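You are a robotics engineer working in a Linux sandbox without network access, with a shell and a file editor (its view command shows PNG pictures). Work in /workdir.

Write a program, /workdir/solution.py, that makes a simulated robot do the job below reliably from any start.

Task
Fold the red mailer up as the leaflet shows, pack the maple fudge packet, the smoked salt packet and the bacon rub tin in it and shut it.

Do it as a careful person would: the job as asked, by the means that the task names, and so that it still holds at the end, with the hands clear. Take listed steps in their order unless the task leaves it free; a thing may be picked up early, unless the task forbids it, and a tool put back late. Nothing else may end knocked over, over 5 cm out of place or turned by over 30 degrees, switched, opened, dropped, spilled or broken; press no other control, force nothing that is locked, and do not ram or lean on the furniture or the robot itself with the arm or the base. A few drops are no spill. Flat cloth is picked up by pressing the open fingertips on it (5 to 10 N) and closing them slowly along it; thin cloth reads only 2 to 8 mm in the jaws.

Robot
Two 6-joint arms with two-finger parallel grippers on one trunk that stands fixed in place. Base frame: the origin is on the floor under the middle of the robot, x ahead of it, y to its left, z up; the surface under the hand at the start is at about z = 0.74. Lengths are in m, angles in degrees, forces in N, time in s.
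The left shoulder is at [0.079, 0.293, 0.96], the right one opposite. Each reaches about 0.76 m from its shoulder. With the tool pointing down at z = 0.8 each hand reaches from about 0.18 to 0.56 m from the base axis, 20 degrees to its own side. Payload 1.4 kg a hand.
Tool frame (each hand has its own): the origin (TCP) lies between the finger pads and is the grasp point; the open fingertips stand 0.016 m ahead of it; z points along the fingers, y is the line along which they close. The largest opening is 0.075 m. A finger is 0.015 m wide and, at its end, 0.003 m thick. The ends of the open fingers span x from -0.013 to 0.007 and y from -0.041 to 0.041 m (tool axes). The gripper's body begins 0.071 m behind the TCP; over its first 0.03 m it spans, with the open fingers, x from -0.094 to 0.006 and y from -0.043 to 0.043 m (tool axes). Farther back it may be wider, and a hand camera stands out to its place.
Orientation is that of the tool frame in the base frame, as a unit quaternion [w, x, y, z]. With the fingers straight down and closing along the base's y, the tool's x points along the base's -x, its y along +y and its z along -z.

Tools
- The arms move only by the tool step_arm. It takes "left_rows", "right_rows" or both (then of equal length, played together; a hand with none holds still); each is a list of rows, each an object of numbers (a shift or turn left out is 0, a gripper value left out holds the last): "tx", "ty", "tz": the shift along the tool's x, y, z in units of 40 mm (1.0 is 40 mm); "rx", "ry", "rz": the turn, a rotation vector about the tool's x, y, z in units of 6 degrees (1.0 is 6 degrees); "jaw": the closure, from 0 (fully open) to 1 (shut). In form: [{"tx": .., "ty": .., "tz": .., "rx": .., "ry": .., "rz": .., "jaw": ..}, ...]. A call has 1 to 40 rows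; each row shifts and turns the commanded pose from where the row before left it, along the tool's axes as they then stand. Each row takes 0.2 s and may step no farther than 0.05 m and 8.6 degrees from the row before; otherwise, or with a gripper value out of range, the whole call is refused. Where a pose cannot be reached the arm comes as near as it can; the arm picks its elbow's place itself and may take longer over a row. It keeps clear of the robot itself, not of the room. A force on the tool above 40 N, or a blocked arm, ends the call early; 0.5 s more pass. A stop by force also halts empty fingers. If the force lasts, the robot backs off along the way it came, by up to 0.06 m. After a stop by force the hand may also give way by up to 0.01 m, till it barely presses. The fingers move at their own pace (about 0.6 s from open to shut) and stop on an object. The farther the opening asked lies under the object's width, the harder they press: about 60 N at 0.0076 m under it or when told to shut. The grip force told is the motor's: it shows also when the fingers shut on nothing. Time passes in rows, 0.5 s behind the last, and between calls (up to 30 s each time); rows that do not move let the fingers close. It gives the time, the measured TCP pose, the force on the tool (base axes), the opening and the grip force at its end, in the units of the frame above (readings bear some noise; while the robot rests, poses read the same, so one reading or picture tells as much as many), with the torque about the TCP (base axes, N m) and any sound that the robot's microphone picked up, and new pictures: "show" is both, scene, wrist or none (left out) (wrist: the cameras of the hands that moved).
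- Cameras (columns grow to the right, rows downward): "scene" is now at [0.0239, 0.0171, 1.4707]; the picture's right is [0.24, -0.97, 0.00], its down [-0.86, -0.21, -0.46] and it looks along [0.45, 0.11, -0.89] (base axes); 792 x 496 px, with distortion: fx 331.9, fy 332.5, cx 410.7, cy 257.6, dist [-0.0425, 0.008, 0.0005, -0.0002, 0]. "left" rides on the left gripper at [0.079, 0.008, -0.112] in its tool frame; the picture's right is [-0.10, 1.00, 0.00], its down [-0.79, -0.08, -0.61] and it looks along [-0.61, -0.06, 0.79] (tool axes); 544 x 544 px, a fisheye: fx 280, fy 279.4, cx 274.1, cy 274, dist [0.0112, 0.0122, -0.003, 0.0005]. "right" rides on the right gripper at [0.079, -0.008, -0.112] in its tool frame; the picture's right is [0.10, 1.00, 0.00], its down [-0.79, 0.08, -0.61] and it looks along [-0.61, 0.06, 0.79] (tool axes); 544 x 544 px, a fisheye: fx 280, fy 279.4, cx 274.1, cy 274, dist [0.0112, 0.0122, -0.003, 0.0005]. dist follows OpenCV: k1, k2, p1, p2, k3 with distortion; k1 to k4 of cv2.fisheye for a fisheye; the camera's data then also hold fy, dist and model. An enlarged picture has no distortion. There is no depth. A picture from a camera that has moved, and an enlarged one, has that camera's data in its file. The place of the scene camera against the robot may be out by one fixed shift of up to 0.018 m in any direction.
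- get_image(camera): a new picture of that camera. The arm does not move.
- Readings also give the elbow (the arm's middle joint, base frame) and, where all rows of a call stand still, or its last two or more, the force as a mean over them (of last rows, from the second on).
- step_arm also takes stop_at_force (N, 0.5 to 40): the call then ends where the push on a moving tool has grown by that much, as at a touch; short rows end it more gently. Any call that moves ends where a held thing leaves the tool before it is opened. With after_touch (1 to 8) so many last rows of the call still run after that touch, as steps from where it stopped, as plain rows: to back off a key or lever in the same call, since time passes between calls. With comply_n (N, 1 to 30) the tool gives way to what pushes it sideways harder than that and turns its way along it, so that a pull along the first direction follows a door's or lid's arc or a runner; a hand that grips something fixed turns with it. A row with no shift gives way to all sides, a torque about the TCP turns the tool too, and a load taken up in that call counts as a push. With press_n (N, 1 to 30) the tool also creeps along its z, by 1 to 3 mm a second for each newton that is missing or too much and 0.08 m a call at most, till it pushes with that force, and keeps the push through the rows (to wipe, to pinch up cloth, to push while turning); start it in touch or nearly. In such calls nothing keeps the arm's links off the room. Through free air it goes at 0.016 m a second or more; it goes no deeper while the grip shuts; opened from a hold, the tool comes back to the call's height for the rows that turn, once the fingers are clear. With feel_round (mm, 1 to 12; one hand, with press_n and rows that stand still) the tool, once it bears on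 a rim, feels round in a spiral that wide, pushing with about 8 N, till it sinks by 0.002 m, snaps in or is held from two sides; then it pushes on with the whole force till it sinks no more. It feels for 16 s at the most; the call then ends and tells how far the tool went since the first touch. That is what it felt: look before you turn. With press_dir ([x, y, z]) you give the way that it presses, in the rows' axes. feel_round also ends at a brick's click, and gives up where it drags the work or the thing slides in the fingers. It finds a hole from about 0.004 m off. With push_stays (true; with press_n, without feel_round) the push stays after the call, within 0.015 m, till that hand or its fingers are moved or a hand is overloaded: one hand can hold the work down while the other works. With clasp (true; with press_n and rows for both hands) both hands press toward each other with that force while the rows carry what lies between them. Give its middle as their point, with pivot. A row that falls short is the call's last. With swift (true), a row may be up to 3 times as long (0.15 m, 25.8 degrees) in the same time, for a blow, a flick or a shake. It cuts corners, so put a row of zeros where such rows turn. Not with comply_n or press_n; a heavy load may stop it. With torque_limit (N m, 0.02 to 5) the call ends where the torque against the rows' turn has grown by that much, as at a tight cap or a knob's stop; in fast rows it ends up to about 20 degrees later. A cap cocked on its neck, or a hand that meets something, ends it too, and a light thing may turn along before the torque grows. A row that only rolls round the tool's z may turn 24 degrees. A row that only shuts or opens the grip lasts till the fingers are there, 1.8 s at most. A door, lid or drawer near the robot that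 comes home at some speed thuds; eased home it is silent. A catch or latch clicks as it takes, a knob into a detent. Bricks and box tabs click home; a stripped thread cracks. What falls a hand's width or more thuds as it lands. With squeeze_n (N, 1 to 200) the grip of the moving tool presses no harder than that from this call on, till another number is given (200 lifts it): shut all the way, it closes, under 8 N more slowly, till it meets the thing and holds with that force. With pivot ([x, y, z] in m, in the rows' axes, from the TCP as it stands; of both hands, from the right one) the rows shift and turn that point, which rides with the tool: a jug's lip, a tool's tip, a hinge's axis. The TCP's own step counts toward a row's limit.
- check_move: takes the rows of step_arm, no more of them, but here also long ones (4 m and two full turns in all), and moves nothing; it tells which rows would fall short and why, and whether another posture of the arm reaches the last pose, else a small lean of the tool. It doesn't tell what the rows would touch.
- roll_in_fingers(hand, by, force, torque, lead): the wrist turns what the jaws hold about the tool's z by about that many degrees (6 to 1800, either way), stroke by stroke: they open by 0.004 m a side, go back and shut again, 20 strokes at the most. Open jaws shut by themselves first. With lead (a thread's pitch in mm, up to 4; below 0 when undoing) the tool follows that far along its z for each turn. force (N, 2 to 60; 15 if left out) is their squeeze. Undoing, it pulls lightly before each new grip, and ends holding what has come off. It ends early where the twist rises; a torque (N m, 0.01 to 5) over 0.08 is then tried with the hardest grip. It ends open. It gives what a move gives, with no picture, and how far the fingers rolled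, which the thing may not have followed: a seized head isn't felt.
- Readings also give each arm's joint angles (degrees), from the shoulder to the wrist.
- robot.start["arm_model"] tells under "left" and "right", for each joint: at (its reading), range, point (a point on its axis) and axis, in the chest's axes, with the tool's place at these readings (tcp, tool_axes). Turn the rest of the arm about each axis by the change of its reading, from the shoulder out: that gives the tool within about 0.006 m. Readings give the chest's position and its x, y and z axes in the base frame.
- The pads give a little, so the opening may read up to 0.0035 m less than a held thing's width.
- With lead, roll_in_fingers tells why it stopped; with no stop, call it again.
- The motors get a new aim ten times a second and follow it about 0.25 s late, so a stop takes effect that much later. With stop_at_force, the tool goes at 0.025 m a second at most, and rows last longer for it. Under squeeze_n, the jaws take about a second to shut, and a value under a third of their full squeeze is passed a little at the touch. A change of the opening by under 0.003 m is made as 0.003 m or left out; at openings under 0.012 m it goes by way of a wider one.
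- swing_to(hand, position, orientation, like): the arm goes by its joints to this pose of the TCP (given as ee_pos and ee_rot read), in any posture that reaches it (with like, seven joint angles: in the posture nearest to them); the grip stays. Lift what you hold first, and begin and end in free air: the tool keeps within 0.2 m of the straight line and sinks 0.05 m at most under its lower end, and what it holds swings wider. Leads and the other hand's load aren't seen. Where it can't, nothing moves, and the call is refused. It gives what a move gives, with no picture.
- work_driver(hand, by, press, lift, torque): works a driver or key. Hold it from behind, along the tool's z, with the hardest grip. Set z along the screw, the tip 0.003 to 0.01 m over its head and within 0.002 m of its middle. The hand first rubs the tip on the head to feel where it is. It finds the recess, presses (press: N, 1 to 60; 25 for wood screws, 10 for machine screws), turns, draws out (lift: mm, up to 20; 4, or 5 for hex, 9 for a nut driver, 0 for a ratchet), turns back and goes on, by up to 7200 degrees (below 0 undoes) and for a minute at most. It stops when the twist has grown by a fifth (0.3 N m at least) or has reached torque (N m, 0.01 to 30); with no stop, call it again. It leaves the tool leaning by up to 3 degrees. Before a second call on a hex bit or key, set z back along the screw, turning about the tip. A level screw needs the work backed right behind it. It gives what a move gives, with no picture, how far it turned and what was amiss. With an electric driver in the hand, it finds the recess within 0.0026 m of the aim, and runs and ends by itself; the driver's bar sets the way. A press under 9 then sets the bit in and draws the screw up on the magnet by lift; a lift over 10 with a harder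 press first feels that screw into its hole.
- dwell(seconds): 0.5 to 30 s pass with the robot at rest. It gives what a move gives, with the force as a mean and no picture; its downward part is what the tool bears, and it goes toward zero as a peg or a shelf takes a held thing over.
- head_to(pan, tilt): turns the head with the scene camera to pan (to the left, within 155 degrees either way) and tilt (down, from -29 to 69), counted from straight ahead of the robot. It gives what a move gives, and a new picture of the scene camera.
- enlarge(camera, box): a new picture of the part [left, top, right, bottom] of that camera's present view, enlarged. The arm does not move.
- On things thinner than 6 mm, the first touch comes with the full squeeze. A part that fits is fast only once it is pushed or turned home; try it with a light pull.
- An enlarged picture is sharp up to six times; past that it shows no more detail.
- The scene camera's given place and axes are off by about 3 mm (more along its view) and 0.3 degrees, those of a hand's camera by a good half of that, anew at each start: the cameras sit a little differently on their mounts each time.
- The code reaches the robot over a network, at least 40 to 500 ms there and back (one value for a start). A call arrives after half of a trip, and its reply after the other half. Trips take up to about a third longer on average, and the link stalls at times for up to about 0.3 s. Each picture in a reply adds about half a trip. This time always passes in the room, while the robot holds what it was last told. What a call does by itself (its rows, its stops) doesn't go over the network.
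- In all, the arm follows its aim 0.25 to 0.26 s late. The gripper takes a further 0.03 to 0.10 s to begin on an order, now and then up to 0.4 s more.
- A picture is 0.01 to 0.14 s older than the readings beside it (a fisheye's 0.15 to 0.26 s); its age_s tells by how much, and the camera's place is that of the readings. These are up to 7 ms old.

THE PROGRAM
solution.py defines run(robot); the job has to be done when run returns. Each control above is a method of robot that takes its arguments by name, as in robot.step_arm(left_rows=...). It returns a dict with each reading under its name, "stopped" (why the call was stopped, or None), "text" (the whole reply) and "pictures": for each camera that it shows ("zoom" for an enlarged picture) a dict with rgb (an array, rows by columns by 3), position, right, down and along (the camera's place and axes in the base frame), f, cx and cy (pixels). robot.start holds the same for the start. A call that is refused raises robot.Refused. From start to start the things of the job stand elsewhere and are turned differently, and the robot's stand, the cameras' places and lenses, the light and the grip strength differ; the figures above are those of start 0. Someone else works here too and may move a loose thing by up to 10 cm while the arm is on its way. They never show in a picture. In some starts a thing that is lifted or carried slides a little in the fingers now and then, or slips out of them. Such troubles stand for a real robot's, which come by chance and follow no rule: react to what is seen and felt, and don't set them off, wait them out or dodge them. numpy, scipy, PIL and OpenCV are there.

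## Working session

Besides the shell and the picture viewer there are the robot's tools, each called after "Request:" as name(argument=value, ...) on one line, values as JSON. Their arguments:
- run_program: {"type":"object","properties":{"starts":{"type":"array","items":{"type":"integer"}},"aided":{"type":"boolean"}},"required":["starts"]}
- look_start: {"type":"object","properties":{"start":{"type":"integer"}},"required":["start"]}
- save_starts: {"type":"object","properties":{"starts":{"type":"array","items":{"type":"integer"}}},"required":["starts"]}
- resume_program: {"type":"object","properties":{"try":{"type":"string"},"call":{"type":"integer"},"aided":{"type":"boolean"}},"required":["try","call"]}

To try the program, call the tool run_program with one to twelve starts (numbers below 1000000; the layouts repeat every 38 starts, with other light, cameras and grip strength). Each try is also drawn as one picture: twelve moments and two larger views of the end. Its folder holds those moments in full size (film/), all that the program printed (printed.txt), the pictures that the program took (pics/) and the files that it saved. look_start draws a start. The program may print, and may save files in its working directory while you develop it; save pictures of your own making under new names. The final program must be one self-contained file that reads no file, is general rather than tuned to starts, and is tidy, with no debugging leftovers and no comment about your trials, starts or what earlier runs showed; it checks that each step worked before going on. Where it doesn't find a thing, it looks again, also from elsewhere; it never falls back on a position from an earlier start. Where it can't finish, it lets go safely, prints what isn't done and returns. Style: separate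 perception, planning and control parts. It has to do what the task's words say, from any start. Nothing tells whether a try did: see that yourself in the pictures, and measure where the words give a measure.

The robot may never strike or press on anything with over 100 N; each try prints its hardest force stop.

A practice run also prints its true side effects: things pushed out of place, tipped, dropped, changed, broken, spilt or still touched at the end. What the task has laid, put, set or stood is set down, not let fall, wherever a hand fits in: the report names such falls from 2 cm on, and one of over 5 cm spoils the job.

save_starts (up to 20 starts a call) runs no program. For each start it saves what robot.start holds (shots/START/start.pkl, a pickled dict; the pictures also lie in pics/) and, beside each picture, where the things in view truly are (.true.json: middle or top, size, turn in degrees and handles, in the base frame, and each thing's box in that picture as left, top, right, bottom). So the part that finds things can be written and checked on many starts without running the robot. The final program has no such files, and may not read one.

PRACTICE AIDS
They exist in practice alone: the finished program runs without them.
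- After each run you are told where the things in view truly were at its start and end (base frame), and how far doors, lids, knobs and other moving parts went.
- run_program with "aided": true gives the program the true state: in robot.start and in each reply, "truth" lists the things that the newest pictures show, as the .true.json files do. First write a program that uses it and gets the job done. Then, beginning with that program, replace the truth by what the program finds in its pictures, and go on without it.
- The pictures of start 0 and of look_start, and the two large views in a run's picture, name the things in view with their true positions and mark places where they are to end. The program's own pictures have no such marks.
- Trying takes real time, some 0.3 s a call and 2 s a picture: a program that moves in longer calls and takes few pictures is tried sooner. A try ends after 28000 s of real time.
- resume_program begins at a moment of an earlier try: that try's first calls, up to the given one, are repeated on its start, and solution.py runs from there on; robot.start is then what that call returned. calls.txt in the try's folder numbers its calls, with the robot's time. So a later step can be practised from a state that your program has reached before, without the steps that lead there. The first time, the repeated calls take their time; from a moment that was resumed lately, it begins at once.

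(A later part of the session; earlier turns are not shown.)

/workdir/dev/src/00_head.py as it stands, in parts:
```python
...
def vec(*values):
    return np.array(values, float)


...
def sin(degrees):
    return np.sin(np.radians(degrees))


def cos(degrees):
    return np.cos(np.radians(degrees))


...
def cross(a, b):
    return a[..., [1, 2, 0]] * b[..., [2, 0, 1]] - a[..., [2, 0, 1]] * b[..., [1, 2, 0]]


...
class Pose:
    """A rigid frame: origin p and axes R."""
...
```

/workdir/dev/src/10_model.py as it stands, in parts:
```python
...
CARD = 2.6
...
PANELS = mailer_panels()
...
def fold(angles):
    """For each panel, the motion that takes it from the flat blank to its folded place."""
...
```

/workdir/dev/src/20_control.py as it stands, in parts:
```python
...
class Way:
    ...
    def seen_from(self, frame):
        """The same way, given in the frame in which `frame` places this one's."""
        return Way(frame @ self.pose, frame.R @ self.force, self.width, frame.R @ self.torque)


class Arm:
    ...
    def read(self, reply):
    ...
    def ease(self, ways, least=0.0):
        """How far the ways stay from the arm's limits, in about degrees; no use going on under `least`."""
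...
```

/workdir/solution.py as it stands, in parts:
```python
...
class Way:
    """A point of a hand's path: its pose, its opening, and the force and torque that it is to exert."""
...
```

```bash
cd /workdir/dev; cat src/50_hands.py src/20_control.py
```

```text
# ==========================================================================================
# Control: what the hands can do
# ==========================================================================================

class Hands:
    """Moves the hands, by default in the mailer's frame, and holds the mailer with one of them."""

    def __init__(self, body, sight):
        self.body, self.sight, self.tracker = body, sight, sight.tracker
        self.holder, self.grip = None, None

    def arm(self, side):
        return self.body.arms[SIDE_NAME[side]]

    def room(self, held=None):
        return Room(self.sight, self.body.arms, held)

    def move(self, side, ways, frame=None, **pace):
        frame = frame or self.tracker.place
        self.body.move(SIDE_NAME[side], [way.seen_from(frame) for way in ways], **pace)

    def lag(self, side):
        """How far a hand stays behind the end of its last way, in the mailer's frame."""
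        arm = self.arm(side)
        return self.tracker.place.R.T @ (arm.goal.p - arm.pose.p)

    def check_lag(self, side, most):
        if norm(self.lag(side)) > most:
            raise Setback("the card does not give way as it should")

    def travel(self, side, way, frame=None, held=None):
        """Take a hand through free air to a way."""
        way = way.seen_from(frame or self.tracker.place)
        self.body.travel(SIDE_NAME[side], self.room(held).journey(self.arm(side), way))

    def come_to(self, side, way):
        """Take a hand to a way in free air, and there correct its place by its own camera."""
        for _ in range(3):
            before = self.tracker.place
            self.travel(side, way)
            self.sight.look(SIDE_NAME[side])
            if norm(self.tracker.place.p - before.p) < 30:
                return

    @staticmethod
    def resting_way(side):
        """Where a hand leaves the view of the table free, in the world's frame."""
        return Way(Pose((290, -side * 400, 210), turn(Z, -90) @ stance(side, 10, 0, -60)))

    def stand_by(self, *sides):
        for side in sides:
            if norm(self.arm(side).goal.p - self.resting_way(side).pose.p) > 40:
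                self.travel(side, self.resting_way(side), WORLD)

    def withdraw(self, side, *shifts, width=None, frame=None):
        """Ease off and leave along these shifts."""
        here = Way((frame or self.tracker.place).inverse() @ self.arm(side).goal)
        ways = [slack(here, width=width)] + [slack(here, shift) for shift in np.cumsum(shifts, 0)]
        self.move(side, ways, frame, step=18, rest=0)

    def back_off(self):
        """After a mishap, open both hands and draw them out along their fingers."""
        for side in sorted((LEFT, RIGHT), key=lambda side: side == self.holder):
            arm = self.arm(side)
            try:
                if norm(arm.goal.p - self.resting_way(side).pose.p) > 40:
                    width = min(arm.width + 30, OPEN) if arm.width > 1 else None
                    self.withdraw(side, -35 * arm.goal.R[:, 2], 45 * unit(Z - arm.goal.R[:, 2]), width=width, frame=WORLD)
                    self.stand_by(side)
            except Blocked:
                continue
        self.holder = self.grip = None

    def press(self, side, spot, R, force):
        """Hold the flat card down with the fingertips."""
        touch = Way(standing_on(vec(*spot, CARD), R), width=0)
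        self.come_to(side, slack(touch, 75 * Z))
        self.move(side, [slack(touch, 8 * Z), touch, Way(touch.pose, -force * Z)], step=10)
        self.tracker.tipped = False

    def drag(self, item, shift):
        """Slide an item, or without one the flat mailer, with a fingertip on its top. The shift is in the world's frame."""
        def top():
            return self.sight.items[item](Item.HEIGHT * Z) if item else self.tracker.place(BLANK_MIDDLE(CARD * Z))

        point = top()
        tip, ease = easiest(self.body.arms, fingertips(),
                            lambda tip: [tip.way(at) for at in (point, point + 45 * Z, point + shift)])
        if ease < -5:
            raise Setback("no hand reaches that far")
        side, force = tip.side, 2.5 * unit(shift) - 5 * Z
        self.stand_by(-side)
        self.travel(side, tip.way(point + 60 * Z), WORLD)
        if item:
            self.look_at(item, side)
        else:
            self.sight.look(SIDE_NAME[side])
        point = top()
        self.move(side, [tip.way(point + 8 * Z), tip.way(point), tip.way(point, -5 * Z), tip.way(point, force),
                         tip.way(point + shift, force), tip.way(point + shift, -5 * Z)], WORLD, step=8)
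        self.withdraw(side, 50 * Z, frame=WORLD)
        self.stand_by(side)

    def check_pinch(self, side, name):
        if not 1 < self.arm(side).width < 7:
            raise Setback(f"the {name} is not between the fingers")

    def pinch(self, grip, down=0.0):
        """Hold the mailer by its front wall."""
        side = grip.side
        if self.grip != grip:
            self.let_go()
            self.stand_by(-side)
            slant = -31 * cos(min(self.tracker.angles["front wall"], 90)) * Y
            self.come_to(side, slack(grip.pinch(90, height=95), slant, 72))
            self.holder, self.grip = side, grip
            self.move(side, [slack(grip.pinch(90, height=height), slant) for height in (70, grip.height)], rest=2)
            self.move(side, [grip.pinch(90, width=0)], rest=3, squeeze_n=200)
            self.check_pinch(side, "front wall")
            self.tracker.expect_angle("front wall", 89, 2)
        if down:
            self.move(side, [grip.pinch(88, down)], rest=2)

    def hold_down(self, side):
        """Hold the mailer with the fingertips on the top of a rolled wall."""
        if self.holder != side or self.grip or norm(self.lag(side)) > 15:
            self.let_go()
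            hold = wall_top_way(side)
            self.come_to(side, slack(hold, 35 * Z + side * 30 * X))
            self.holder = side
            self.move(side, [slack(hold, 12 * Z + side * 5 * X), slack(hold), hold], step=8, rest=2)

    def let_go(self):
        """Take the hand that holds the mailer off it, and aside."""
        side = self.holder
        if self.grip:
            self.move(side, [self.grip.pinch(90), self.grip.pinch(90, width=50)], rest=1)
        if side:
            self.withdraw(side, (75 if self.grip else 50) * Z)
            self.holder = self.grip = None
            self.stand_by(side)

    def look_at(self, item, side):
        """Correct an item's place by the camera of a hand that is above it."""
        picture = self.sight.picture(SIDE_NAME[side])
        if not (self.sight.check_item(item, picture) or self.sight.find_item(item, picture)):
            raise Setback(f"the {item.name} is not where it was")

    def pick_up(self, item, grasp):
        """Take an item off the table, after a look at it from right above."""
        sight, side = self.sight, grasp.side
        for _ in range(3):
            before = sight.items[item]
            self.travel(side, grasp.way(55, OPEN), before)
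            self.look_at(item, side)
            place = sight.items[item] = item.nearest_alike(sight.items[item], before)
            if norm(place.p - before.p) < 20 and abs(wrap(place.yaw - before.yaw)) < 15:
                break
            if self.room(item).grasp_ease(grasp, place) < -2:
                raise Setback(f"the {item.name} has been moved")
        self.move(side, [grasp.way(height, min(item.width + 28, OPEN)) for height in (35, 0)], place, step=10, rest=2)
        self.move(side, [grasp.way(0, 0)], place, rest=5, squeeze_n=15)
        self.check_hold(side, item)
        self.move(side, [grasp.way(40)], place, step=10)
        self.check_hold(side, item)

    def check_hold(self, side, item):
        if abs(self.arm(side).width + 1.5 - item.width) > 4.5:
            raise Setback(f"the {item.name} is not in the fingers")

    def set_down(self, item, grasp, place, height, play):
        """Carry the item to above a place, let it down there, and open the fingers by some play."""
        side, touch = grasp.side, grasp.way().seen_from(place)
        self.travel(side, slack(touch, height * Z), WORLD, item)
        self.check_hold(side, item)
        self.move(side, [slack(touch, 8 * Z), Way(touch.pose, -2 * Z)], WORLD, step=10, rest=2)
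        self.move(side, [Way(touch.pose, width=self.arm(side).width + play)], WORLD, rest=2, squeeze_n=200)
        self.sight.items[item] = Pose((*place.p[:2], 0), turn(Z, place.yaw))
        self.withdraw(side, 30 * unit(Z - touch.pose.R[:, 2]), (height - 25) * Z, frame=WORLD)


# ==========================================================================================
# Control
# ==========================================================================================

OPEN = 75.0


class Blocked(Setback):
    """The robot ended a motion early."""


class Way:
    """A point of a hand's path: its pose, its opening, and the force and torque that it is to exert."""

    def __init__(self, pose, force=(0, 0, 0), width=None, torque=(0, 0, 0)):
        self.pose, self.width = pose, width
        self.force, self.torque = np.asarray(force, float), np.asarray(torque, float)

    @property
    def load(self):
        return np.r_[self.force, self.torque]

    def seen_from(self, frame):
        """The same way, given in the frame in which `frame` places this one's."""
        return Way(frame @ self.pose, frame.R @ self.force, self.width, frame.R @ self.torque)


class Arm:
    """One arm. It turns paths into rows that allow for its soft and sticky joints."""

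    STIFFNESS = vec(80, 80, 80, 10, 10, 10) * 1000
    DEAD_BAND = np.radians([0.35, 1.5, 0.95, 0.8, 0.8, 0.8])
    LIMIT_MARGIN, MOST_BEND, MOST_LAG = np.radians(2.0), np.radians(13.5), 138.0
    STAND_CORNER = vec(164, 167)  # x and z, with the margin that the robot keeps from its stand
    FINGER_SPHERES = [(0, 1.5, -6, 8), (-4, 3, -17, 12), (-11, 4, -33, 18), (-6, 8, -55, 17), (-34, 8, -58, 22),
                      (-12, 10, -76, 21), (-42, 10, -78, 21), (-72, 10, -80, 21)]
    GRIPPER_SPHERES = [(x, y, -102, 27) for x in (-16, -44, -72) for y in (-22, 22)] + [
        (-44, 0, -135, 36), (-44, 0, -170, 36), (15, 0, -138, 15), (38, 0, -138, 15), (60, 0, -138, 15),
        (89, 0, -140, 24)]

    def __init__(self, name, start):
        self.name = name
        chest = Pose(world_point(start["chest position"]), np.array(start["chest axes"]).T)
        self.chain = Chain(start["arm_model"][name], chest)
        self.joint_offsets, self.stand = np.zeros(6), Pose()
        self.bands = np.array([self.DEAD_BAND, self.DEAD_BAND])
        self.read(start)
        self.restart()
        self.width_sent = self.width

    def read(self, reply):
        w, x, y, z = reply[f"{self.name}_ee_rot"]
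        tool = Pose(world_point(reply[f"{self.name}_ee_pos"]), Rotation.from_quat([x, y, z, w]).as_matrix())
        self.reading = tool @ Pose(Chain.FINGER_END * Z)
        joints = np.radians(reply[f"{self.name}_joint angles"])[Chain.JOINTS]
        self.q = self.chain.inverse(self.reading, joints)[0]
        self.width = reply[f"{self.name}_width"] * 1000
        self.sensed_force = np.array(reply[f"{self.name}_contact_force"], float)

    def restart(self):
        """Take the pose that is read as the one that is commanded."""
        self.aim, self.aim_q, self.goal_q = self.reading, self.q, self.q
        self.heading, self.load = np.zeros(6), np.zeros(6)

    def forward(self, q):
        """The hand's true pose at these joint readings, and its Jacobian."""
        hand, J = self.chain.forward(q + self.joint_offsets)
        return self.stand @ hand, J

    @property
    def pose(self):
        return self.forward(self.q)[0]

    @property
    def goal(self):
        return self.forward(self.goal_q)[0]

    def solve(self, pose, q=None):
        """Joint readings for a true pose, and by how much they miss it."""
        return self.chain.inverse(pose, self.chain.guess(pose) if q is None else q, self.forward, self.LIMIT_MARGIN)

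    def spheres(self, q=None, width=None, upper_arm=True):
        """Centres and radii of spheres that cover the arm and its gripper."""
        hand, points, axes = self.chain.links((self.q if q is None else q) + self.joint_offsets)
        half = (self.width if width is None else width) / 2
        gripper = [(x, side * (half + y), z, r) for side in (-1, 1) for x, y, z, r in self.FINGER_SPHERES]
        gripper = np.array(gripper + self.GRIPPER_SPHERES)
        motor = points[4] + 30 * axes[4] * np.sign((points[4] - points[5]) @ axes[4])
        centres, radii = [hand(gripper[:, :3]), motor], [gripper[:, 3], [38]]
        for joint, count, radius in ((1, 6 * upper_arm, 50), (2, 7, 44), (3, 2, 40), (4, 2, 38)):
            centres.append(np.linspace(points[joint], points[joint + 1], count))
            radii.append(np.full(count, radius))
        return self.stand(np.vstack(centres)), np.concatenate(radii)

    def bend(self, q, load):
        """How far a load at the hand bends each joint."""
        return self.chain.forward(q)[1].T @ load / self.STIFFNESS

    def strain(self, q, bend):
        """The share that this bend has of the most that the robot allows."""
        lag = self.chain.forward(q + bend)[0].p - self.chain.forward(q)[0].p
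        return max(np.abs(bend).max() / self.MOST_BEND, norm(lag) / self.MOST_LAG)

    def stand_gap(self, q, width):
        """How far the robot reckons the arm to be from its stand, and the direction away from that."""
        centres, radii = self.spheres(q - self.joint_offsets, width, upper_arm=False)
        beyond = self.stand.inverse()(centres)[:, [0, 2]] - self.STAND_CORNER
        beyond = np.maximum(beyond, np.minimum(beyond.max(1), 0)[:, None])
        gaps = np.where(beyond.max(1) > 0, np.hypot(*beyond.T), beyond.max(1)) - radii
        x, z = beyond[gaps.argmin()]
        return gaps.min(), unit(vec(x, 0, z)) if max(x, z) > 0 else X

    def ease(self, ways, least=0.0):
        """How far the ways stay from the arm's limits, in about degrees; no use going on under `least`."""
        ease, q = 30.0, None
        for way in ways:
            q, miss = self.solve(way.pose, q)
            joints, (low, high) = np.degrees(q), np.degrees(self.chain.limits).T
            ease = min(ease, (joints - low).min() - 2, (high - joints).min() - 2, (joints[2] - 22) / 2, 146 - joints[2],
                       80 - abs(joints[4] - 90), self.stand_gap(q, way.width)[0] / 2 + 3, 30 - 30 * miss)
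            if way.load.any():
                bend = self.bend(q, way.load)
                ease = min(ease, 62 - 54 * self.strain(q, bend), self.stand_gap(q + bend, way.width)[0] / 2 + 12)
            if ease < least:
                break
        return ease

    def rows_along(self, ways, step, swing):
        """For each way, the rows of a straight line to it, at most `step` mm and `swing` degrees each."""
        legs, pose, load, width = [], self.goal, self.load, self.width_sent
        for way in ways:
            twist, end_width = pose.twist_to(way.pose), width if way.width is None else way.width
            ramp = 2 if norm(load[:3]) < 1 and norm(way.force) > 9 else 1  # meet the work slowly
            count = int(max(norm(twist[:3]) / step, np.degrees(norm(twist[3:])) / swing,
                            ramp * norm(way.force - load[:3]) / 4.5, abs(end_width - width) / 25) + 0.99) or 1
            rows = []
            for share in np.arange(1, count + 1) / count:
                q = self.solve(pose.nudged(twist * share), self.goal_q)[0]
                rows += self._rows_to(q, load + (way.load - load) * share ** ramp, max(width, end_width))
                self._set_width(rows[-1], width + (end_width - width) * share, share == 1)
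            legs.append(rows)
            pose, load, width = way.pose, way.load, end_width
        return legs

    def rows_by_joints(self, ways, step, swing):
        """Rows for a journey through free air, on which the joints turn evenly."""
        rows, width = [], max(self.width_sent, ways[-1].width or 0)
        for way in ways:
            first, last = self.goal_q, self.solve(way.pose)[0]
            shift = norm(way.pose.p - self.goal.p)
            count = int(max(shift / step, np.degrees(np.abs(last - first).max()) / swing)) + 1
            for share in np.arange(1, count + 1) / count:
                rows += self._rows_to(first + (last - first) * share, way.load, width)
        if ways[-1].width is not None:
            self._set_width(rows[0], ways[-1].width, True)
        return rows

    def _set_width(self, row, width, exact):
        if abs(width - self.width_sent) > (0.01 if exact else 3.5):
            self.width_sent = width
            row["jaw"] = float(np.clip(1 - width / OPEN, 0, 1))

    def _rows_to(self, q, load, width):
        """Aim beyond q by the joints' dead bands and by what the load bends them, but clear of the stand."""
        self.heading = np.clip(self.heading + (q - self.goal_q) / np.radians(0.15), -1, 1)
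        self.goal_q, self.load = q, load
        bend = self.bend(q, load)
        aim_q = q + bend / max(self.strain(q, bend), 1) + self.heading * np.where(self.heading > 0, *self.bands)
        gap, away = self.stand_gap(aim_q, width)
        if gap < 0:
            aim_q = self.chain.inverse(self.chain.forward(aim_q)[0].shifted(-gap * away), aim_q)[0]
        self.aim_q = np.clip(aim_q, *self.chain.limits.T)
        aim = self.chain.forward(self.aim_q)[0]
        to_tool = Pose(-Chain.FINGER_END * Z)
        change = (self.aim @ to_tool).inverse() @ aim @ to_tool
        self.aim = aim
        spin = rot_log(change.R)
        count = int(max(norm(change.p) / 49, np.degrees(norm(spin)) / 8.5)) + 1
        rows = []
        for i in range(count):
            shift = rot_exp(spin * i / count).T @ change.p
            values = np.r_[shift / 40, np.degrees(spin) / 6] / count
            rows.append(dict(zip(("tx", "ty", "tz", "rx", "ry", "rz"), values.tolist())))
        return rows

    def learn_dead_bands(self):
        """At rest in free air, each joint trails its aim by its dead band."""
        trail = (self.aim_q - self.q) * self.heading
        for i in np.flatnonzero(np.abs(self.heading) == 1):
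            band = self.bands[int(self.heading[i] < 0)]
            band[i] += 0.6 * (np.clip(trail[i], 0.2 * self.DEAD_BAND[i], 2 * self.DEAD_BAND[i]) - band[i])


class Body:
    """The robot: moves the two arms together and keeps their readings."""

    def __init__(self, robot):
        self.robot = robot
        self.arms = {name: Arm(name, robot.start) for name in HANDS}
        self.clicks = 0

    def move(self, hand, ways, step=12.0, swing=5.0, rest=1, **options):
        """Lead a hand in straight lines along its ways, then rest for some rows.

        Card that gives way between the fingers makes the robot stop as for a lost hold. The hand then goes on.
        """
        for _ in range(5):
            legs = self.arms[hand].rows_along(ways, step, swing)
            played = self._play(hand, sum(legs, []) + [{}] * rest, **options)
            if played is None:
                return
            ways = ways[min(np.searchsorted(np.cumsum([len(leg) for leg in legs]), played), len(ways) - 1):]
        raise Blocked("the card does not follow the fingers")

    def travel(self, hand, ways):
        """Take a hand through free air along its ways."""
        if self._play(hand, self.arms[hand].rows_by_joints(ways, 35.0, 7.0) + [{}] * 2) is not None:
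            raise Blocked("something went out of the fingers")
        self.arms[hand].learn_dead_bands()

    def wait(self, seconds):
        self._note(self.robot.dwell(seconds=seconds))

    def _play(self, hand, rows, **options):
        """Play rows. If the robot stops them for a lost hold, tell how many it has played."""
        for first in range(0, len(rows), 40):
            reply = self.robot.step_arm(**{f"{hand}_rows": rows[first:first + 40]}, **options)
            self._note(reply)
            if reply["stopped"]:
                self._restart(hand)
                lost = re.search(r"row (\d+).*left the tool", reply["stopped"])
                if lost:
                    return first + int(lost[1])
                raise Blocked(reply["stopped"])
            if f"{hand} hand out of reach" in reply["text"]:
                self._command_anew(hand, reply)
                raise Blocked(f"the {hand} hand fell short")
        return None

    def _command_anew(self, hand, reply):
        """Where a hand fell short, the robot has changed its command: set that to the pose that is read."""
        self.arms[hand].restart()
        with contextlib.suppress(self.robot.Refused):
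            self._note(self.robot.swing_to(hand=hand, position=reply[f"{hand}_ee_pos"],
                                           orientation=reply[f"{hand}_ee_rot"], like=reply[f"{hand}_joint angles"]))

    def _restart(self, hand):
        """A stop leaves both arms slack where they are. If the other was holding, it takes up its load again."""
        arm, other = sorted(self.arms.values(), key=lambda arm: arm.name != hand)
        hold = Way(other.goal, other.load[:3], None, other.load[3:])
        arm.restart()
        other.restart()
        arm.width_sent = arm.width
        if hold.load.any():
            self.move(other.name, [hold])

    def _note(self, reply):
        self.clicks += sum(line.count("click") for line in reply["text"].splitlines() if line.startswith("heard"))
        for arm in self.arms.values():
            arm.read(reply)
```

```bash
cd /workdir/dev; cat src/10_model.py; cat k19.py base.py stages.py devtail.py build.sh
```

```text
# ==========================================================================================
# Models of the mailer and of the robot
# ==========================================================================================

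CARD = 2.6
CREASE_TORQUE = 1.8  # N mm for each mm of a crease that is being bent
LEFT, RIGHT = -1, 1
SIDE_NAME = {LEFT: "left", RIGHT: "right"}


class Panel:
    """A stiff part of the blank: its outline as it lies flat, and the crease that carries it."""

    def __init__(self, parent, hinge, outward, outline):
        self.parent = parent
        self.hinge = vec(*hinge, CARD / 2)
        self.outward = vec(*outward, 0)
        self.axis = cross(self.outward, Z)
        outline = np.array(outline, float)
        if np.sum(outline[:, 0] * np.roll(outline[:, 1], -1) - outline[:, 1] * np.roll(outline[:, 0], -1)) < 0:
            outline = outline[::-1]
        self.outline = np.c_[outline, np.full(len(outline), CARD / 2)]
        self.torque = CREASE_TORQUE * np.ptp(self.outline @ self.axis)


def mailer_panels():
    """The panels of the blank, each after the one that it hangs on."""
    def across(half):
        return half + [(-x, y) for x, y in half[::-1] if x]

    def along(half):
        return half + [(x, -y) for x, y in half[::-1]]

    panels = {
        "bottom": Panel(None, (0, 0), (1, 0), across([(98.3, -56.5), (98.3, 56.5)])),
        "front wall": Panel("bottom", (0, -56.5), (0, -1), across(
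            [(0, -108.5), (6, -110.5), (9.5, -115), (10, -119), (95.3, -119), (95.3, -56.5)])),
        "back wall": Panel("bottom", (0, 56.5), (0, 1), across([(95.3, 56.5), (95.3, 119.6)])),
        "lid": Panel("back wall", (0, 119.6), (0, 1), across([(87.6, 119.6), (87.6, 229.3)])),
        "tuck flap": Panel("lid", (0, 229.3), (0, 1), across(
            [(82.7, 229.3), (82.7, 263), (81, 271.5), (76.3, 278.7), (69, 283.5), (60.7, 285.2)])),
    }
    ear = [(95, 59.5), (143.5, 59.5), (147.5, 63.5), (147.5, 101.7), (122.5, 115.3), (95, 117.3)]
    wing = [(87.3, 121.5), (97, 123), (106, 127.5), (115, 134), (124, 143.5), (141.3, 168),
            (141.3, 203), (87.3, 222)]
    right_half = {
        "front ear": ("front wall", (95, -88), [(x, -y) for x, y in ear]),
        "back ear": ("back wall", (95, 88), ear),
        "outer wall": ("bottom", (98.3, 0), along([(98.3, 58), (161.4, 58)])),
        "wall top": ("outer wall", (161.4, 0), along([(161.4, 54), (168.1, 54)])),
        "inner wall": ("wall top", (168.1, 0), along([(168.1, 53.7), (230.4, 50.8)])),
        "lid wing": ("lid", (87.3, 175), wing),
    }
    for side, prefix in SIDE_NAME.items():
        for name, (parent, hinge, outline) in right_half.items():
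            parent = f"{prefix} {parent}" if parent in right_half else parent
            panels[f"{prefix} {name}"] = Panel(parent, (side * hinge[0], hinge[1]), (side, 0),
                                               [(side * x, y) for x, y in outline])
    return panels


PANELS = mailer_panels()
CREASES = [name for name in PANELS if name != "bottom"]


def part(side, name):
    return f"{SIDE_NAME[side]} {name}"


def hangs_on(name, creases):
    """Whether one of these creases carries the panel."""
    return name is not None and (name in creases or hangs_on(PANELS[name].parent, creases))


def fold(angles):
    """For each panel, the motion that takes it from the flat blank to its folded place."""
    motions = {"bottom": Pose()}
    for name in CREASES:
        panel, angle = PANELS[name], angles.get(name, 0.0)
        motions[name] = motions[panel.parent]
        if angle:
            motions[name] = motions[name] @ Pose.hinged(panel.hinge, panel.axis, angle)
    return motions


class Item:
    """A thing to be packed. Its frame lies under its middle, with x along its length."""

    HEIGHT = 18.0

    def __init__(self, name, length, width, tint):
        self.name, self.length, self.width, self.tint = name, length, width, vec(*tint)
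        self.round = length == width
        if self.round:
            corners = [(cos(angle), sin(angle), 0) for angle in range(0, 360, 15)]
        else:
            corners = [(1, 1, 0), (-1, 1, 0), (-1, -1, 0), (1, -1, 0)]
        self.outline = np.array(corners) * vec(length / 2, width / 2, 0)

    def nearest_alike(self, place, other):
        """The same place, counted so that it is turned least against the other."""
        swing = 0 if self.round else (place.yaw - other.yaw + 90) % 180 - 90
        return Pose(place.p, turn(Z, other.yaw + swing))


FUDGE = Item("maple fudge packet", 78, 40, (0.3, -1.5))
SALT = Item("smoked salt packet", 66, 40, (-0.45, 0.45))
TIN = Item("bacon rub tin", 49, 49, (-0.6, -0.35))
ITEMS = (FUDGE, SALT, TIN)


class Chain:
    """Kinematics of one arm as its motors read it. Joint angles are in radians."""

    JOINTS = [0, 1, 3, 4, 5, 6]
    FINGER_END = 16.0

    def __init__(self, model, chest):
        self.q0 = np.radians(model["at"])[self.JOINTS]
        self.limits = np.radians(model["range"])[self.JOINTS]
        self.points = chest(np.array(model["point"])[self.JOINTS] * 1000)
        self.axes = np.array([chest.R @ unit(model["axis"][i]) for i in self.JOINTS])
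        axes = Rotation.from_matrix(np.array(model["tool_axes"]).T).as_matrix()
        self.hand = chest @ Pose(np.array(model["tcp"]) * 1000, axes) @ Pose(self.FINGER_END * Z)
        self._k = np.array([skew(axis) for axis in self.axes])
        self._kk = self._k @ self._k

    def links(self, q):
        """The hand's pose, and a point on each joint's axis with the axis itself."""
        d = (q - self.q0)[:, None, None]
        turns = np.eye(3) + np.sin(d) * self._k + (1 - np.cos(d)) * self._kk
        R, t = np.eye(3), np.zeros(3)
        axes, points = np.empty((6, 3)), np.empty((6, 3))
        for i in range(6):
            axes[i], points[i] = R @ self.axes[i], R @ self.points[i] + t
            R = R @ turns[i]
            t = points[i] - R @ self.points[i]
        return Pose(t, R) @ self.hand, points, axes

    def forward(self, q):
        """The hand's pose and its Jacobian."""
        hand, points, axes = self.links(q)
        return hand, np.vstack([cross(axes, hand.p - points).T, axes.T])

    def inverse(self, goal, q, forward=None, margin=0.0):
        """The joint angles that come nearest to the goal from the guess q, and the miss."""
        forward = forward or self.forward
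        weight = vec(1, 1, 1, 100, 100, 100)
        low, high = self.limits[:, 0] + margin, self.limits[:, 1] - margin
        q = np.clip(q, low, high)
        for _ in range(40):
            hand, J = forward(q)
            error, J = hand.twist_to(goal) * weight, J * weight[:, None]
            slope = J.T @ error
            J = J * ~((q <= low) & (slope < 0) | (q >= high) & (slope > 0))
            step = np.linalg.solve(J.T @ J + (10 + 2 * norm(error)) * np.eye(6), J.T @ error)
            size = np.abs(step).max()
            if size < 2e-5:
                break
            q = np.clip(q + step * min(1.0, 0.4 / size), low, high)
        return q, norm(error)

    def guess(self, goal):
        """An elbow-up posture from which the inverse kinematics find the goal."""
        azimuth = np.radians(bearing(goal.p - self.points[0]))
        if self.axes[0][2] < 0:
            azimuth = -azimuth
        return np.r_[azimuth, np.radians([40, 85, 55, 90, 0])]


exec(open('/workdir/dev/base.py').read())
A={'front wall':89,'back wall':89,'lid':-2}
for s in('left','right'): A.update({f'{s} front ear':90,f'{s} back ear':90,f'{s} outer wall':90,f'{s} wall top':90,f'{s} inner wall':90})
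H={s:FrontGrip(s,s*50,32,s) for s in(-1,1)}
for a in (0,40,75,120,160):
    B={**A,'left lid wing':98,'right lid wing':a};E2(f'wing {a}',B,xcs=(330,400),right=wing_way(1,B,a),left=H[-1].pinch(88,15,2))
for l,t in ((-2,0),(8,40),(16,78)):
    B={**A,'left lid wing':98,'right lid wing':98,'lid':l,'tuck flap':t};E2(f'tuck {t}',B,xcs=(330,400),right=lid_pinch(1,'tuck flap',B,2),left=H[-1].pinch(88,15,2))
for l,t in ((6,40),(22,75),(46,112),(58,118),(67,114)):
    B={**A,'left lid wing':98,'right lid wing':98,'lid':l,'tuck flap':t};w=closing_way(1,B,l,t,40);E2(f'close {l} {w.force}',B,xcs=(330,400),right=w,left=wall_top_way(-1))
import pickle,glob
for _f in ('00_head','10_model','20_control'): exec(open(f'/workdir/dev/src/{_f}.py').read())
exec(open('/workdir/dev/geom.py').read())
np.set_printoptions(precision=1,suppress=True,linewidth=200)
START=pickle.load(open('/workdir/shots/17/start.pkl','rb'));ARMS={h:Arm(h,START) for h in HANDS}
def pointing(lx,ly,cam):
    z=unit([np.tan(np.radians(lx)),np.tan(np.radians(ly)),-1]);x=vec(cos(cam),sin(cam),0);x=unit(x-Z*(x@z)/z[2]);return np.stack([x,cross(z,x),z],1)
def ev(title,xc,angles,yc=0,yaw=-90,pic=None,**hands):
    box=Pose.flat(xc,yc,yaw);qs={};ws={};s=title+': '
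    for h,(p,R,w) in hands.items():
        qs[h],m=ARMS[h].solve(box@Pose(p,R));ws[h]=w;s+=f'{h[0]} {np.degrees(qs[h]).round().astype(int)}'+(f' MISS {m:.0f} ' if m>1 else ' ')
    o=clear(ARMS,qs,ws,box,angles);print(s,' '.join(f'{k}={v:.0f}' for k,v in o.items() if v<(100 if k=='hands' else 12)))
    if pic is not None: pic.append(draw(ARMS,qs,ws,box,angles,title))
def save(pic,cols=2):
    while len(pic)%cols: pic.append(pic[0]*0)
    cv2.imwrite('/workdir/view/a.png',np.vstack([np.hstack(pic[i:i+cols]) for i in range(0,len(pic),cols)]))
for _f in sorted(glob.glob('/workdir/dev/src/3*.py')): exec(open(_f).read())
import json
def truth_of(n):
    o={}
    for f in glob.glob(f'/workdir/shots/{n}/pics/*.true.json'):
        j=json.load(open(f))
        for t in (j if isinstance(j,list) else j['things']): o[t['name']]=t
    return o
def overlay(tr,pic):
    e=Edges(pic,tr.panel_places(),tr.spheres());o=pic.data['rgb'][...,::-1].copy()
    if len(e.points):
        off,f=e.find(pic,np.full(len(e.points),3.))
        for p,g,r in zip(e.pixels,f,~e.border): cv2.circle(o,tuple(p.round().astype(int).tolist()),1,((255,255,0) if r else (0,255,0)) if g else (255,0,0),-1)
    return o

exec(open('/workdir/dev/src/40_paths.py').read());exec(open('/workdir/dev/src/45_room.py').read())
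def E2(title,angles,xcs=(335,400),pic=None,yc=0,dyaw=0,tilt=None,lim=14,**ways):
    """ways: left=Way,right=Way in the box frame"""
    s=title+':'
    for xc in xcs:
        box=Pose.flat(xc,yc,-90+dyaw);qs={};ws={};s+=f'  [{xc}]'
        for h,w in ways.items():
            w=w.seen_from(box);qs[h]=ARMS[h].solve(w.pose)[0];ws[h]=w.width or 0;w.width=ws[h];s+=f' {h[0]}{ARMS[h].ease([w],-99):.0f}'
        b=box if tilt is None else box@tilt
        o=clear(ARMS,qs,ws,b,angles,tipfree=12);s+=' '+' '.join(f'{k}={v:.0f}' for k,v in o.items() if v<(40 if k in('hands','arms') else lim) and 'lim' not in k)
    print(s)
    if pic is not None: pic.append(draw(ARMS,qs,ws,b,angles,title))
import itertools
def S2(title,options,cases,hand,xcs=(335,410),dyaw=0,touch=(),top=5,yc=0):
    """cases(*option) -> list of (angles, Way, other Way or None); maximise the least margin"""
    res=[];oth='left' if hand=='right' else 'right'
    for opt in itertools.product(*options):
        worst=(99,'');cut=res[top-1][0] if len(res)>=top else -99
        for xc in xcs:
            box=Pose.flat(xc,yc,-90+dyaw)
            for i,(A,w,o) in enumerate(cases(*opt)):
                w=w.seen_from(box);w.width=w.width or 0;worst=min(worst,(ARMS[hand].ease([w],-99),f'{i}ease'))
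                if worst[0]<cut: break
                qs={hand:ARMS[hand].solve(w.pose)[0]};ws={hand:w.width}
                if o: qs[oth]=ARMS[oth].solve(box@o.pose)[0];ws[oth]=o.width or 0
                for k,v in clear(ARMS,qs,ws,box,A,tipfree=16).items():
                    if k=='hands': v=(v-8)*.8
                    elif k=='arms': v=v*.8+5
                    elif k[0]!=hand[0] or 'lim' in k: continue
                    elif k[2:] in touch: v=v*4+20
                    worst=min(worst,(v,f'{i}{k}'))
                if worst[0]<cut: break
            if worst[0]<cut: break
        res.append((worst[0],opt,worst[1]));res.sort(key=lambda t:-t[0])
    print(title,' | '.join(f'{s} {v:.0f} {k}' for v,s,k in res[:top]),flush=True)
NOTES=True
try: V=variant()
except Exception: V=0
LID_BACK=-20;STROKE=((9,20),(6,22))[V%2];BITE_DOWN=(17,21)[V//2%2]
STAGES=[('survey',Job.survey),('front',Job.fold_front_wall),('back',Job.fold_back_wall),('ears_l',lambda J:J.fold_ears(LEFT)),('ears_r',lambda J:J.fold_ears(RIGHT)),
 ('side_r',lambda J:J.fold_side(RIGHT)),('side_l',lambda J:J.fold_side(LEFT)),('pack',Job.pack),('wings',Job.fold_wings),('flaps',Job.fold_tuck),('shut',Job.shut)]
# ---------------------------------------------------------------- development harness
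import os, sys, pickle, time, re, traceback, io
np.set_printoptions(precision=0, suppress=True, linewidth=200)
def variant(): return int(re.search(r'start(\d+)', os.path.basename(os.getcwd())).group(1)) // 38
def abbr(n): return ''.join(w[0] for w in n.split())
class Proxy:
    def __init__(s, robot):
        s._r, s.start, s.Refused, s.calls, s.truth, s.clock = robot, robot.start, robot.Refused, 0, {}, 0
        s._see(robot.start)
    def _see(s, r):
        s.clock = r.get('clock', s.clock)
        if 'left_width' in r: s.last = r
        if r.get('pictures'): s.fresh = set()
        for t in r.get('truth', []): s.truth[t['name'].replace('red mailer ', '')] = t; s.fresh.add(t['name'].replace('red mailer ', ''))
    fresh = set()
    def __getattr__(s, n):
        f = getattr(s._r, n)
        def g(**kw):
            s.calls += 1; r = f(**kw); s._see(r)
            for l in r['text'].split('\n'):
                if re.search('sound|heard|leant|click|thud|out of reach', l): print('   TEXT', s.calls, l[:220])
            if r.get('stopped'): print('   STOPPED', s.calls, where(), r['stopped'][:70], r['left_contact_force'], r['right_contact_force'])
            if n in ('get_image', 'enlarge') and JOB:
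                J = JOB[0]; d = dict(list(r['pictures'].values())[0]); d['rgb'] = cv2.imencode('.jpg', d['rgb'], [1, 97, cv2.IMWRITE_JPEG_SAMPLING_FACTOR, 0x111111])[1]
                pickle.dump(dict(camera=kw['camera'], data=d, state=state_of(J), truth=dict(s.truth), fresh=s.fresh, where=where()), open(f'p{s.calls:03d}.pkl', 'wb'))
            return r
        return g
def where():
    return '>'.join(f'{f.name}' for f in traceback.extract_stack() if hasattr(Job, f.name) and f.name not in ('achieve', '__init__') or hasattr(Hands, f.name) and f.name != '__init__')[-60:]
JOB = []; MISSED = {}
def state_of(J):
    o = dict(tipped=J.tracker.tipped, state=J.tracker.state.copy(), cover=J.tracker.cover.copy(), arms={}, calls=J.robot.calls)
    for h, a in J.body.arms.items():
        o['arms'][h] = {k: ((v.p, v.R) if isinstance(v, Pose) else v) for k, v in vars(a).items() if k != 'chain'}
    o['items'] = {i.name: (p.p, p.R) for i, p in J.sight.items.items()}
    return o
def set_state(J, o):
    J.tracker.state, J.tracker.cover, J.robot.calls, J.tracker.tipped = o['state'], o['cover'], o['calls'], o.get('tipped', False)
    for h, a in J.body.arms.items():
        for k, v in o['arms'][h].items(): setattr(a, k, Pose(*v) if isinstance(v, tuple) else v)
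    J.sight.items = {i: Pose(*o['items'][i.name]) for i in ITEMS if i.name in o['items']}
    J.sight.table = Table.__new__(Table); vars(J.sight.table).update(o['table'])
    J.packed = set(ITEMS) if RESUME[1] in ('pack', 'wings', 'flaps') else set()
    J.hands.holder = o['holder']; J.hands.grip = J.HOLDING_GRIPS[o['holder']] if o['grip'] else None
def true_angles(J): return {n: t['now'] for n, t in J.robot.truth.items() if n in PANELS and 'now' in t}
SHOWN = {}
def say(J, tag): print(f'[{J.robot.calls} {J.robot.clock:.0f}s] {tag}')
def changes(J):
    o = []
    for n, v in sorted(true_angles(J).items(), key=lambda t: CREASES.index(t[0])):
        if abs(v - SHOWN.get(n, 0)) > 2.5: SHOWN[n] = v; o.append(f'{abbr(n)}={v:.0f}')
    m = J.robot.truth.get('red mailer')
    if m:
        now = vec(m['centre'][0] * 1000, m['centre'][1] * 1000, m['yaw'], m['tilt'])
        if np.abs(now - SHOWN.get('place', 0)).max() > 3.5: SHOWN['place'] = now; o.append(f'at{now}')
    return ' '.join(o)
def note(J, tag):
    if J.robot.truth and J.sight.overview and NOTES:
        J.sight.mailer_picture()
        if J.tracker.angles['right inner wall'] > 50 and J.tracker.angles['left inner wall'] > 50:
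            J.sight.close_up(J.tracker.place(np.array([[-70, -40, 90], [70, 30, 150.]])))
    P = J.tracker.place; s = ''
    for h, a in J.body.arms.items():
        e = P.R.T @ (a.pose.p - a.goal.p)
        if norm(e) > (13 if a.load[2] < -9 else 6): s += f' {h[0]}err{e}'
    say(J, f'  {tag}: {changes(J)}{s}')
def item_note(J, item):
    P = J.tracker.place.inverse() @ J.sight.items[item]; s = f'  {item.name} at {P.p[:2]} {P.yaw:.0f}'
    t, m = J.robot.truth.get(item.name), J.robot.truth.get('red mailer')
    if t and m and norm(P.p) < 120:
        T = Pose.flat(m['centre'][0] * 1000, m['centre'][1] * 1000, m['yaw']).inverse() @ Pose.flat(t['centre'][0] * 1000, t['centre'][1] * 1000, t['yaw'])
        s += f' TRUE {T.p[:2]} {T.yaw:.0f} z{t["centre"][2] * 1000 - 740:.0f} tilt {t.get("tilt", 0):.0f}'
    say(J, s)
Job.note, Job.say, Job.item_note = note, say, item_note
_measure = Sight.measure
def measure(s, *creases):
    _measure(s, *creases); J = JOB[0]; T = true_angles(J)
    bad = [f'{abbr(n)}~{J.angle(n):.0f}' + (f'(TRUE {T[n]:.0f})' if n in J.robot.fresh and abs(J.angle(n) - T[n]) > 6 else '') for n in CREASES
           if n in creases or n in T and n in J.robot.fresh and abs(J.angle(n) - T[n]) > 9]
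    c = changes(J)
    if bad or c: say(J, f'  measured {" ".join(bad)}{" tipped" * J.tracker.tipped} | {c}')
Sight.measure = measure
_check = Sight.check_item
def check_item(s, item, picture, *a):
    r = _check(s, item, picture, *a); J = JOB[0]
    if not r:
        print('   check_item failed', J.robot.calls, item.name, picture.camera, round(fit_item(picture, s.tracker.spheres(), item, s.items[item].p)[1], 2))
        t, m = J.robot.truth.get(item.name), J.robot.truth.get('red mailer')
        if t and m and picture.camera == 'scene' and norm(vec(*t['centre']) - m['centre']) < .085: print('   CHEAT'); return True
    return r
Sight.check_item = check_item
_fit = Tracker.fit
def fit(s, p, *a):
    r = _fit(s, p, *a)
    if s.share < .6: print('   fit', JOB[0].robot.calls, p.camera, round(s.share, 2), where()[-30:])
    return r
Tracker.fit = fit
_solve = Arm.solve
def solve(s, pose, q=None):
    q, m = _solve(s, pose, q)
    if m > 3 and sys._getframe(1).f_code.co_name.startswith('rows') and MISSED.get(JOB[0].robot.calls, 0) + 10 < m + 9:
        MISSED[JOB[0].robot.calls] = m + 30; print('   MISS', s.name, round(m), pose.p.round(), np.degrees(q).round(), where()[-40:])
    return q, m
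Arm.solve = solve
def checkpoint(J, name):
    pickle.dump(dict(state_of(J), start={k: v for k, v in J.first.items() if k != 'pictures'}, overview=J.sight.overview.data, truth=J.robot.truth, table=vars(J.sight.table),
                     holder=J.hands.holder, grip=J.hands.grip is not None), open(f'c_{name}.pkl', 'wb'))
    print('===', name, 'call', J.robot.calls)
def run(robot):
    sys.stdout = open('log.txt', 'w', buffering=1); t0 = time.time()
    robot = Proxy(robot); stages = list(STAGES)
    if RESUME:
        o = pickle.load(open(f'/workdir/runs/{RESUME[0]}/c_{RESUME[1]}.pkl', 'rb')); robot.start = o['start']; robot.truth = o['truth']
    J = Job(robot); J.first = robot.start; JOB.append(J)
    if RESUME:
        set_state(J, o); J.sight.overview = Picture('scene', o['overview'])
        stages = stages[[n for n, f in stages].index(RESUME[1]) + 1:]
    try:
        for n, f in stages:
            f(J); checkpoint(J, n)
            if n == STOP: break
    except Failure as e: print('FAILURE', e)
    except Exception: traceback.print_exc(file=sys.stdout)
    note(J, f'end real {time.time() - t0:.0f} cpu {time.process_time():.0f}')
#!/bin/bash
# build.sh [RUN STAGE|- ] [STOP] : development build
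cd /workdir/dev
{ cat src/*.py; cat devtail.py ${STAGEFILE:-stages.py}
if [ -n "$1" ] && [ "$1" != - ]; then echo "RESUME=('$1','$2')"; grep "=== $2 " ../runs/$1/log.txt >&2; else echo RESUME=None; fi; echo "STOP='$3'"; } > ../solution.py
python -m py_compile ../solution.py
```

```bash
cd /workdir/dev; cat > k20.py <<'E'
exec(open('/workdir/dev/base.py').read())
A={'front wall':89,'back wall':89,'lid':-2}
for s in('left','right'): A.update({f'{s} front ear':90,f'{s} back ear':90,f'{s} outer wall':90,f'{s} wall top':90,f'{s} inner wall':90,f'{s} lid wing':98})
def lp(side,angles,x,y,lean,flip):
    along, across = -vec(side * sin(lean), cos(lean), 0), -side * Z*flip
    flat = Pose(vec(side * x, y, CARD / 2), np.stack([cross(across, along), across, along], 1))
    return Way(fold(angles)['tuck flap'] @ flat, width=2, torque=PANELS['tuck flap'].torque * X)
for flip in (1,-1):
  for lean in (30,45,60,75,90,105):
    s=f'{flip} {lean}:'
    for xc in (330,400):
        s+=f' [{xc}]'
        for l,t in ((-10,0),(0,0),(0,30),(0,55),(0,75),(15,75),(0,95)):
            w=lp(1,{**A,'lid':l,'tuck flap':t},55,257,lean,flip).seen_from(Pose.flat(xc,0,-90))
            s+=f' {ARMS["right"].ease([w],-999):5.0f}'
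    print(s)
E
python k20.py; grep -n "tuck" ../runs/049*/log.txt | cut -c1-220 | head -20; ls old
```

```text
1 30: [330]     6     4     3   -10   -22 -3324  -676 [400]     5     8     8     4    -8  -384  -501
1 45: [330]     8     6     7    -9   -18  -490  -569 [400]    11     9    11     6    -2  -296  -356
1 60: [330]     5     4     7    -5   -10  -343  -364 [400]     9     8    11    12     7  -136  -151
1 75: [330]   -86   -90     1     3     1  -154  -135 [400]   -18   -17     4    13    14     0     0
1 90: [330]  -435  -426  -267   -62     0    -9     0 [400]  -374  -357  -221   -47    -1    -1    -1
1 105: [330] -1161 -1108  -854  -584  -337  -128   -77 [400] -1059 -1074  -848  -608  -394  -191  -187
-1 30: [330]    11    28    23    -1   -16  -393  -597 [400]  -253    18    30     9    -5  -316  -482
-1 45: [330]    25    30    14    -9   -21 -3127  -668 [400]     9    27    29     3    -9  -391  -509
-1 60: [330]    21    24     8   -12   -22 -3236  -596 [400]    20    23    23     2    -7  -344  -399
-1 75: [330]     7    10     3   -11   -17  -377  -381 [400]     6     9    14     5    -1  -195  -195
-1 90: [330]    -0     1    -0    -6   -44  -146  -101 [400]    -2    -1    -0     0     1   -31     0
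-1 105: [330]  -606  -654 -1866  -483  -380  -283  -324 [400]  -525  -596 -1826 -1846  -458  -397  -428
50_job_v1.py
head_m.py
```

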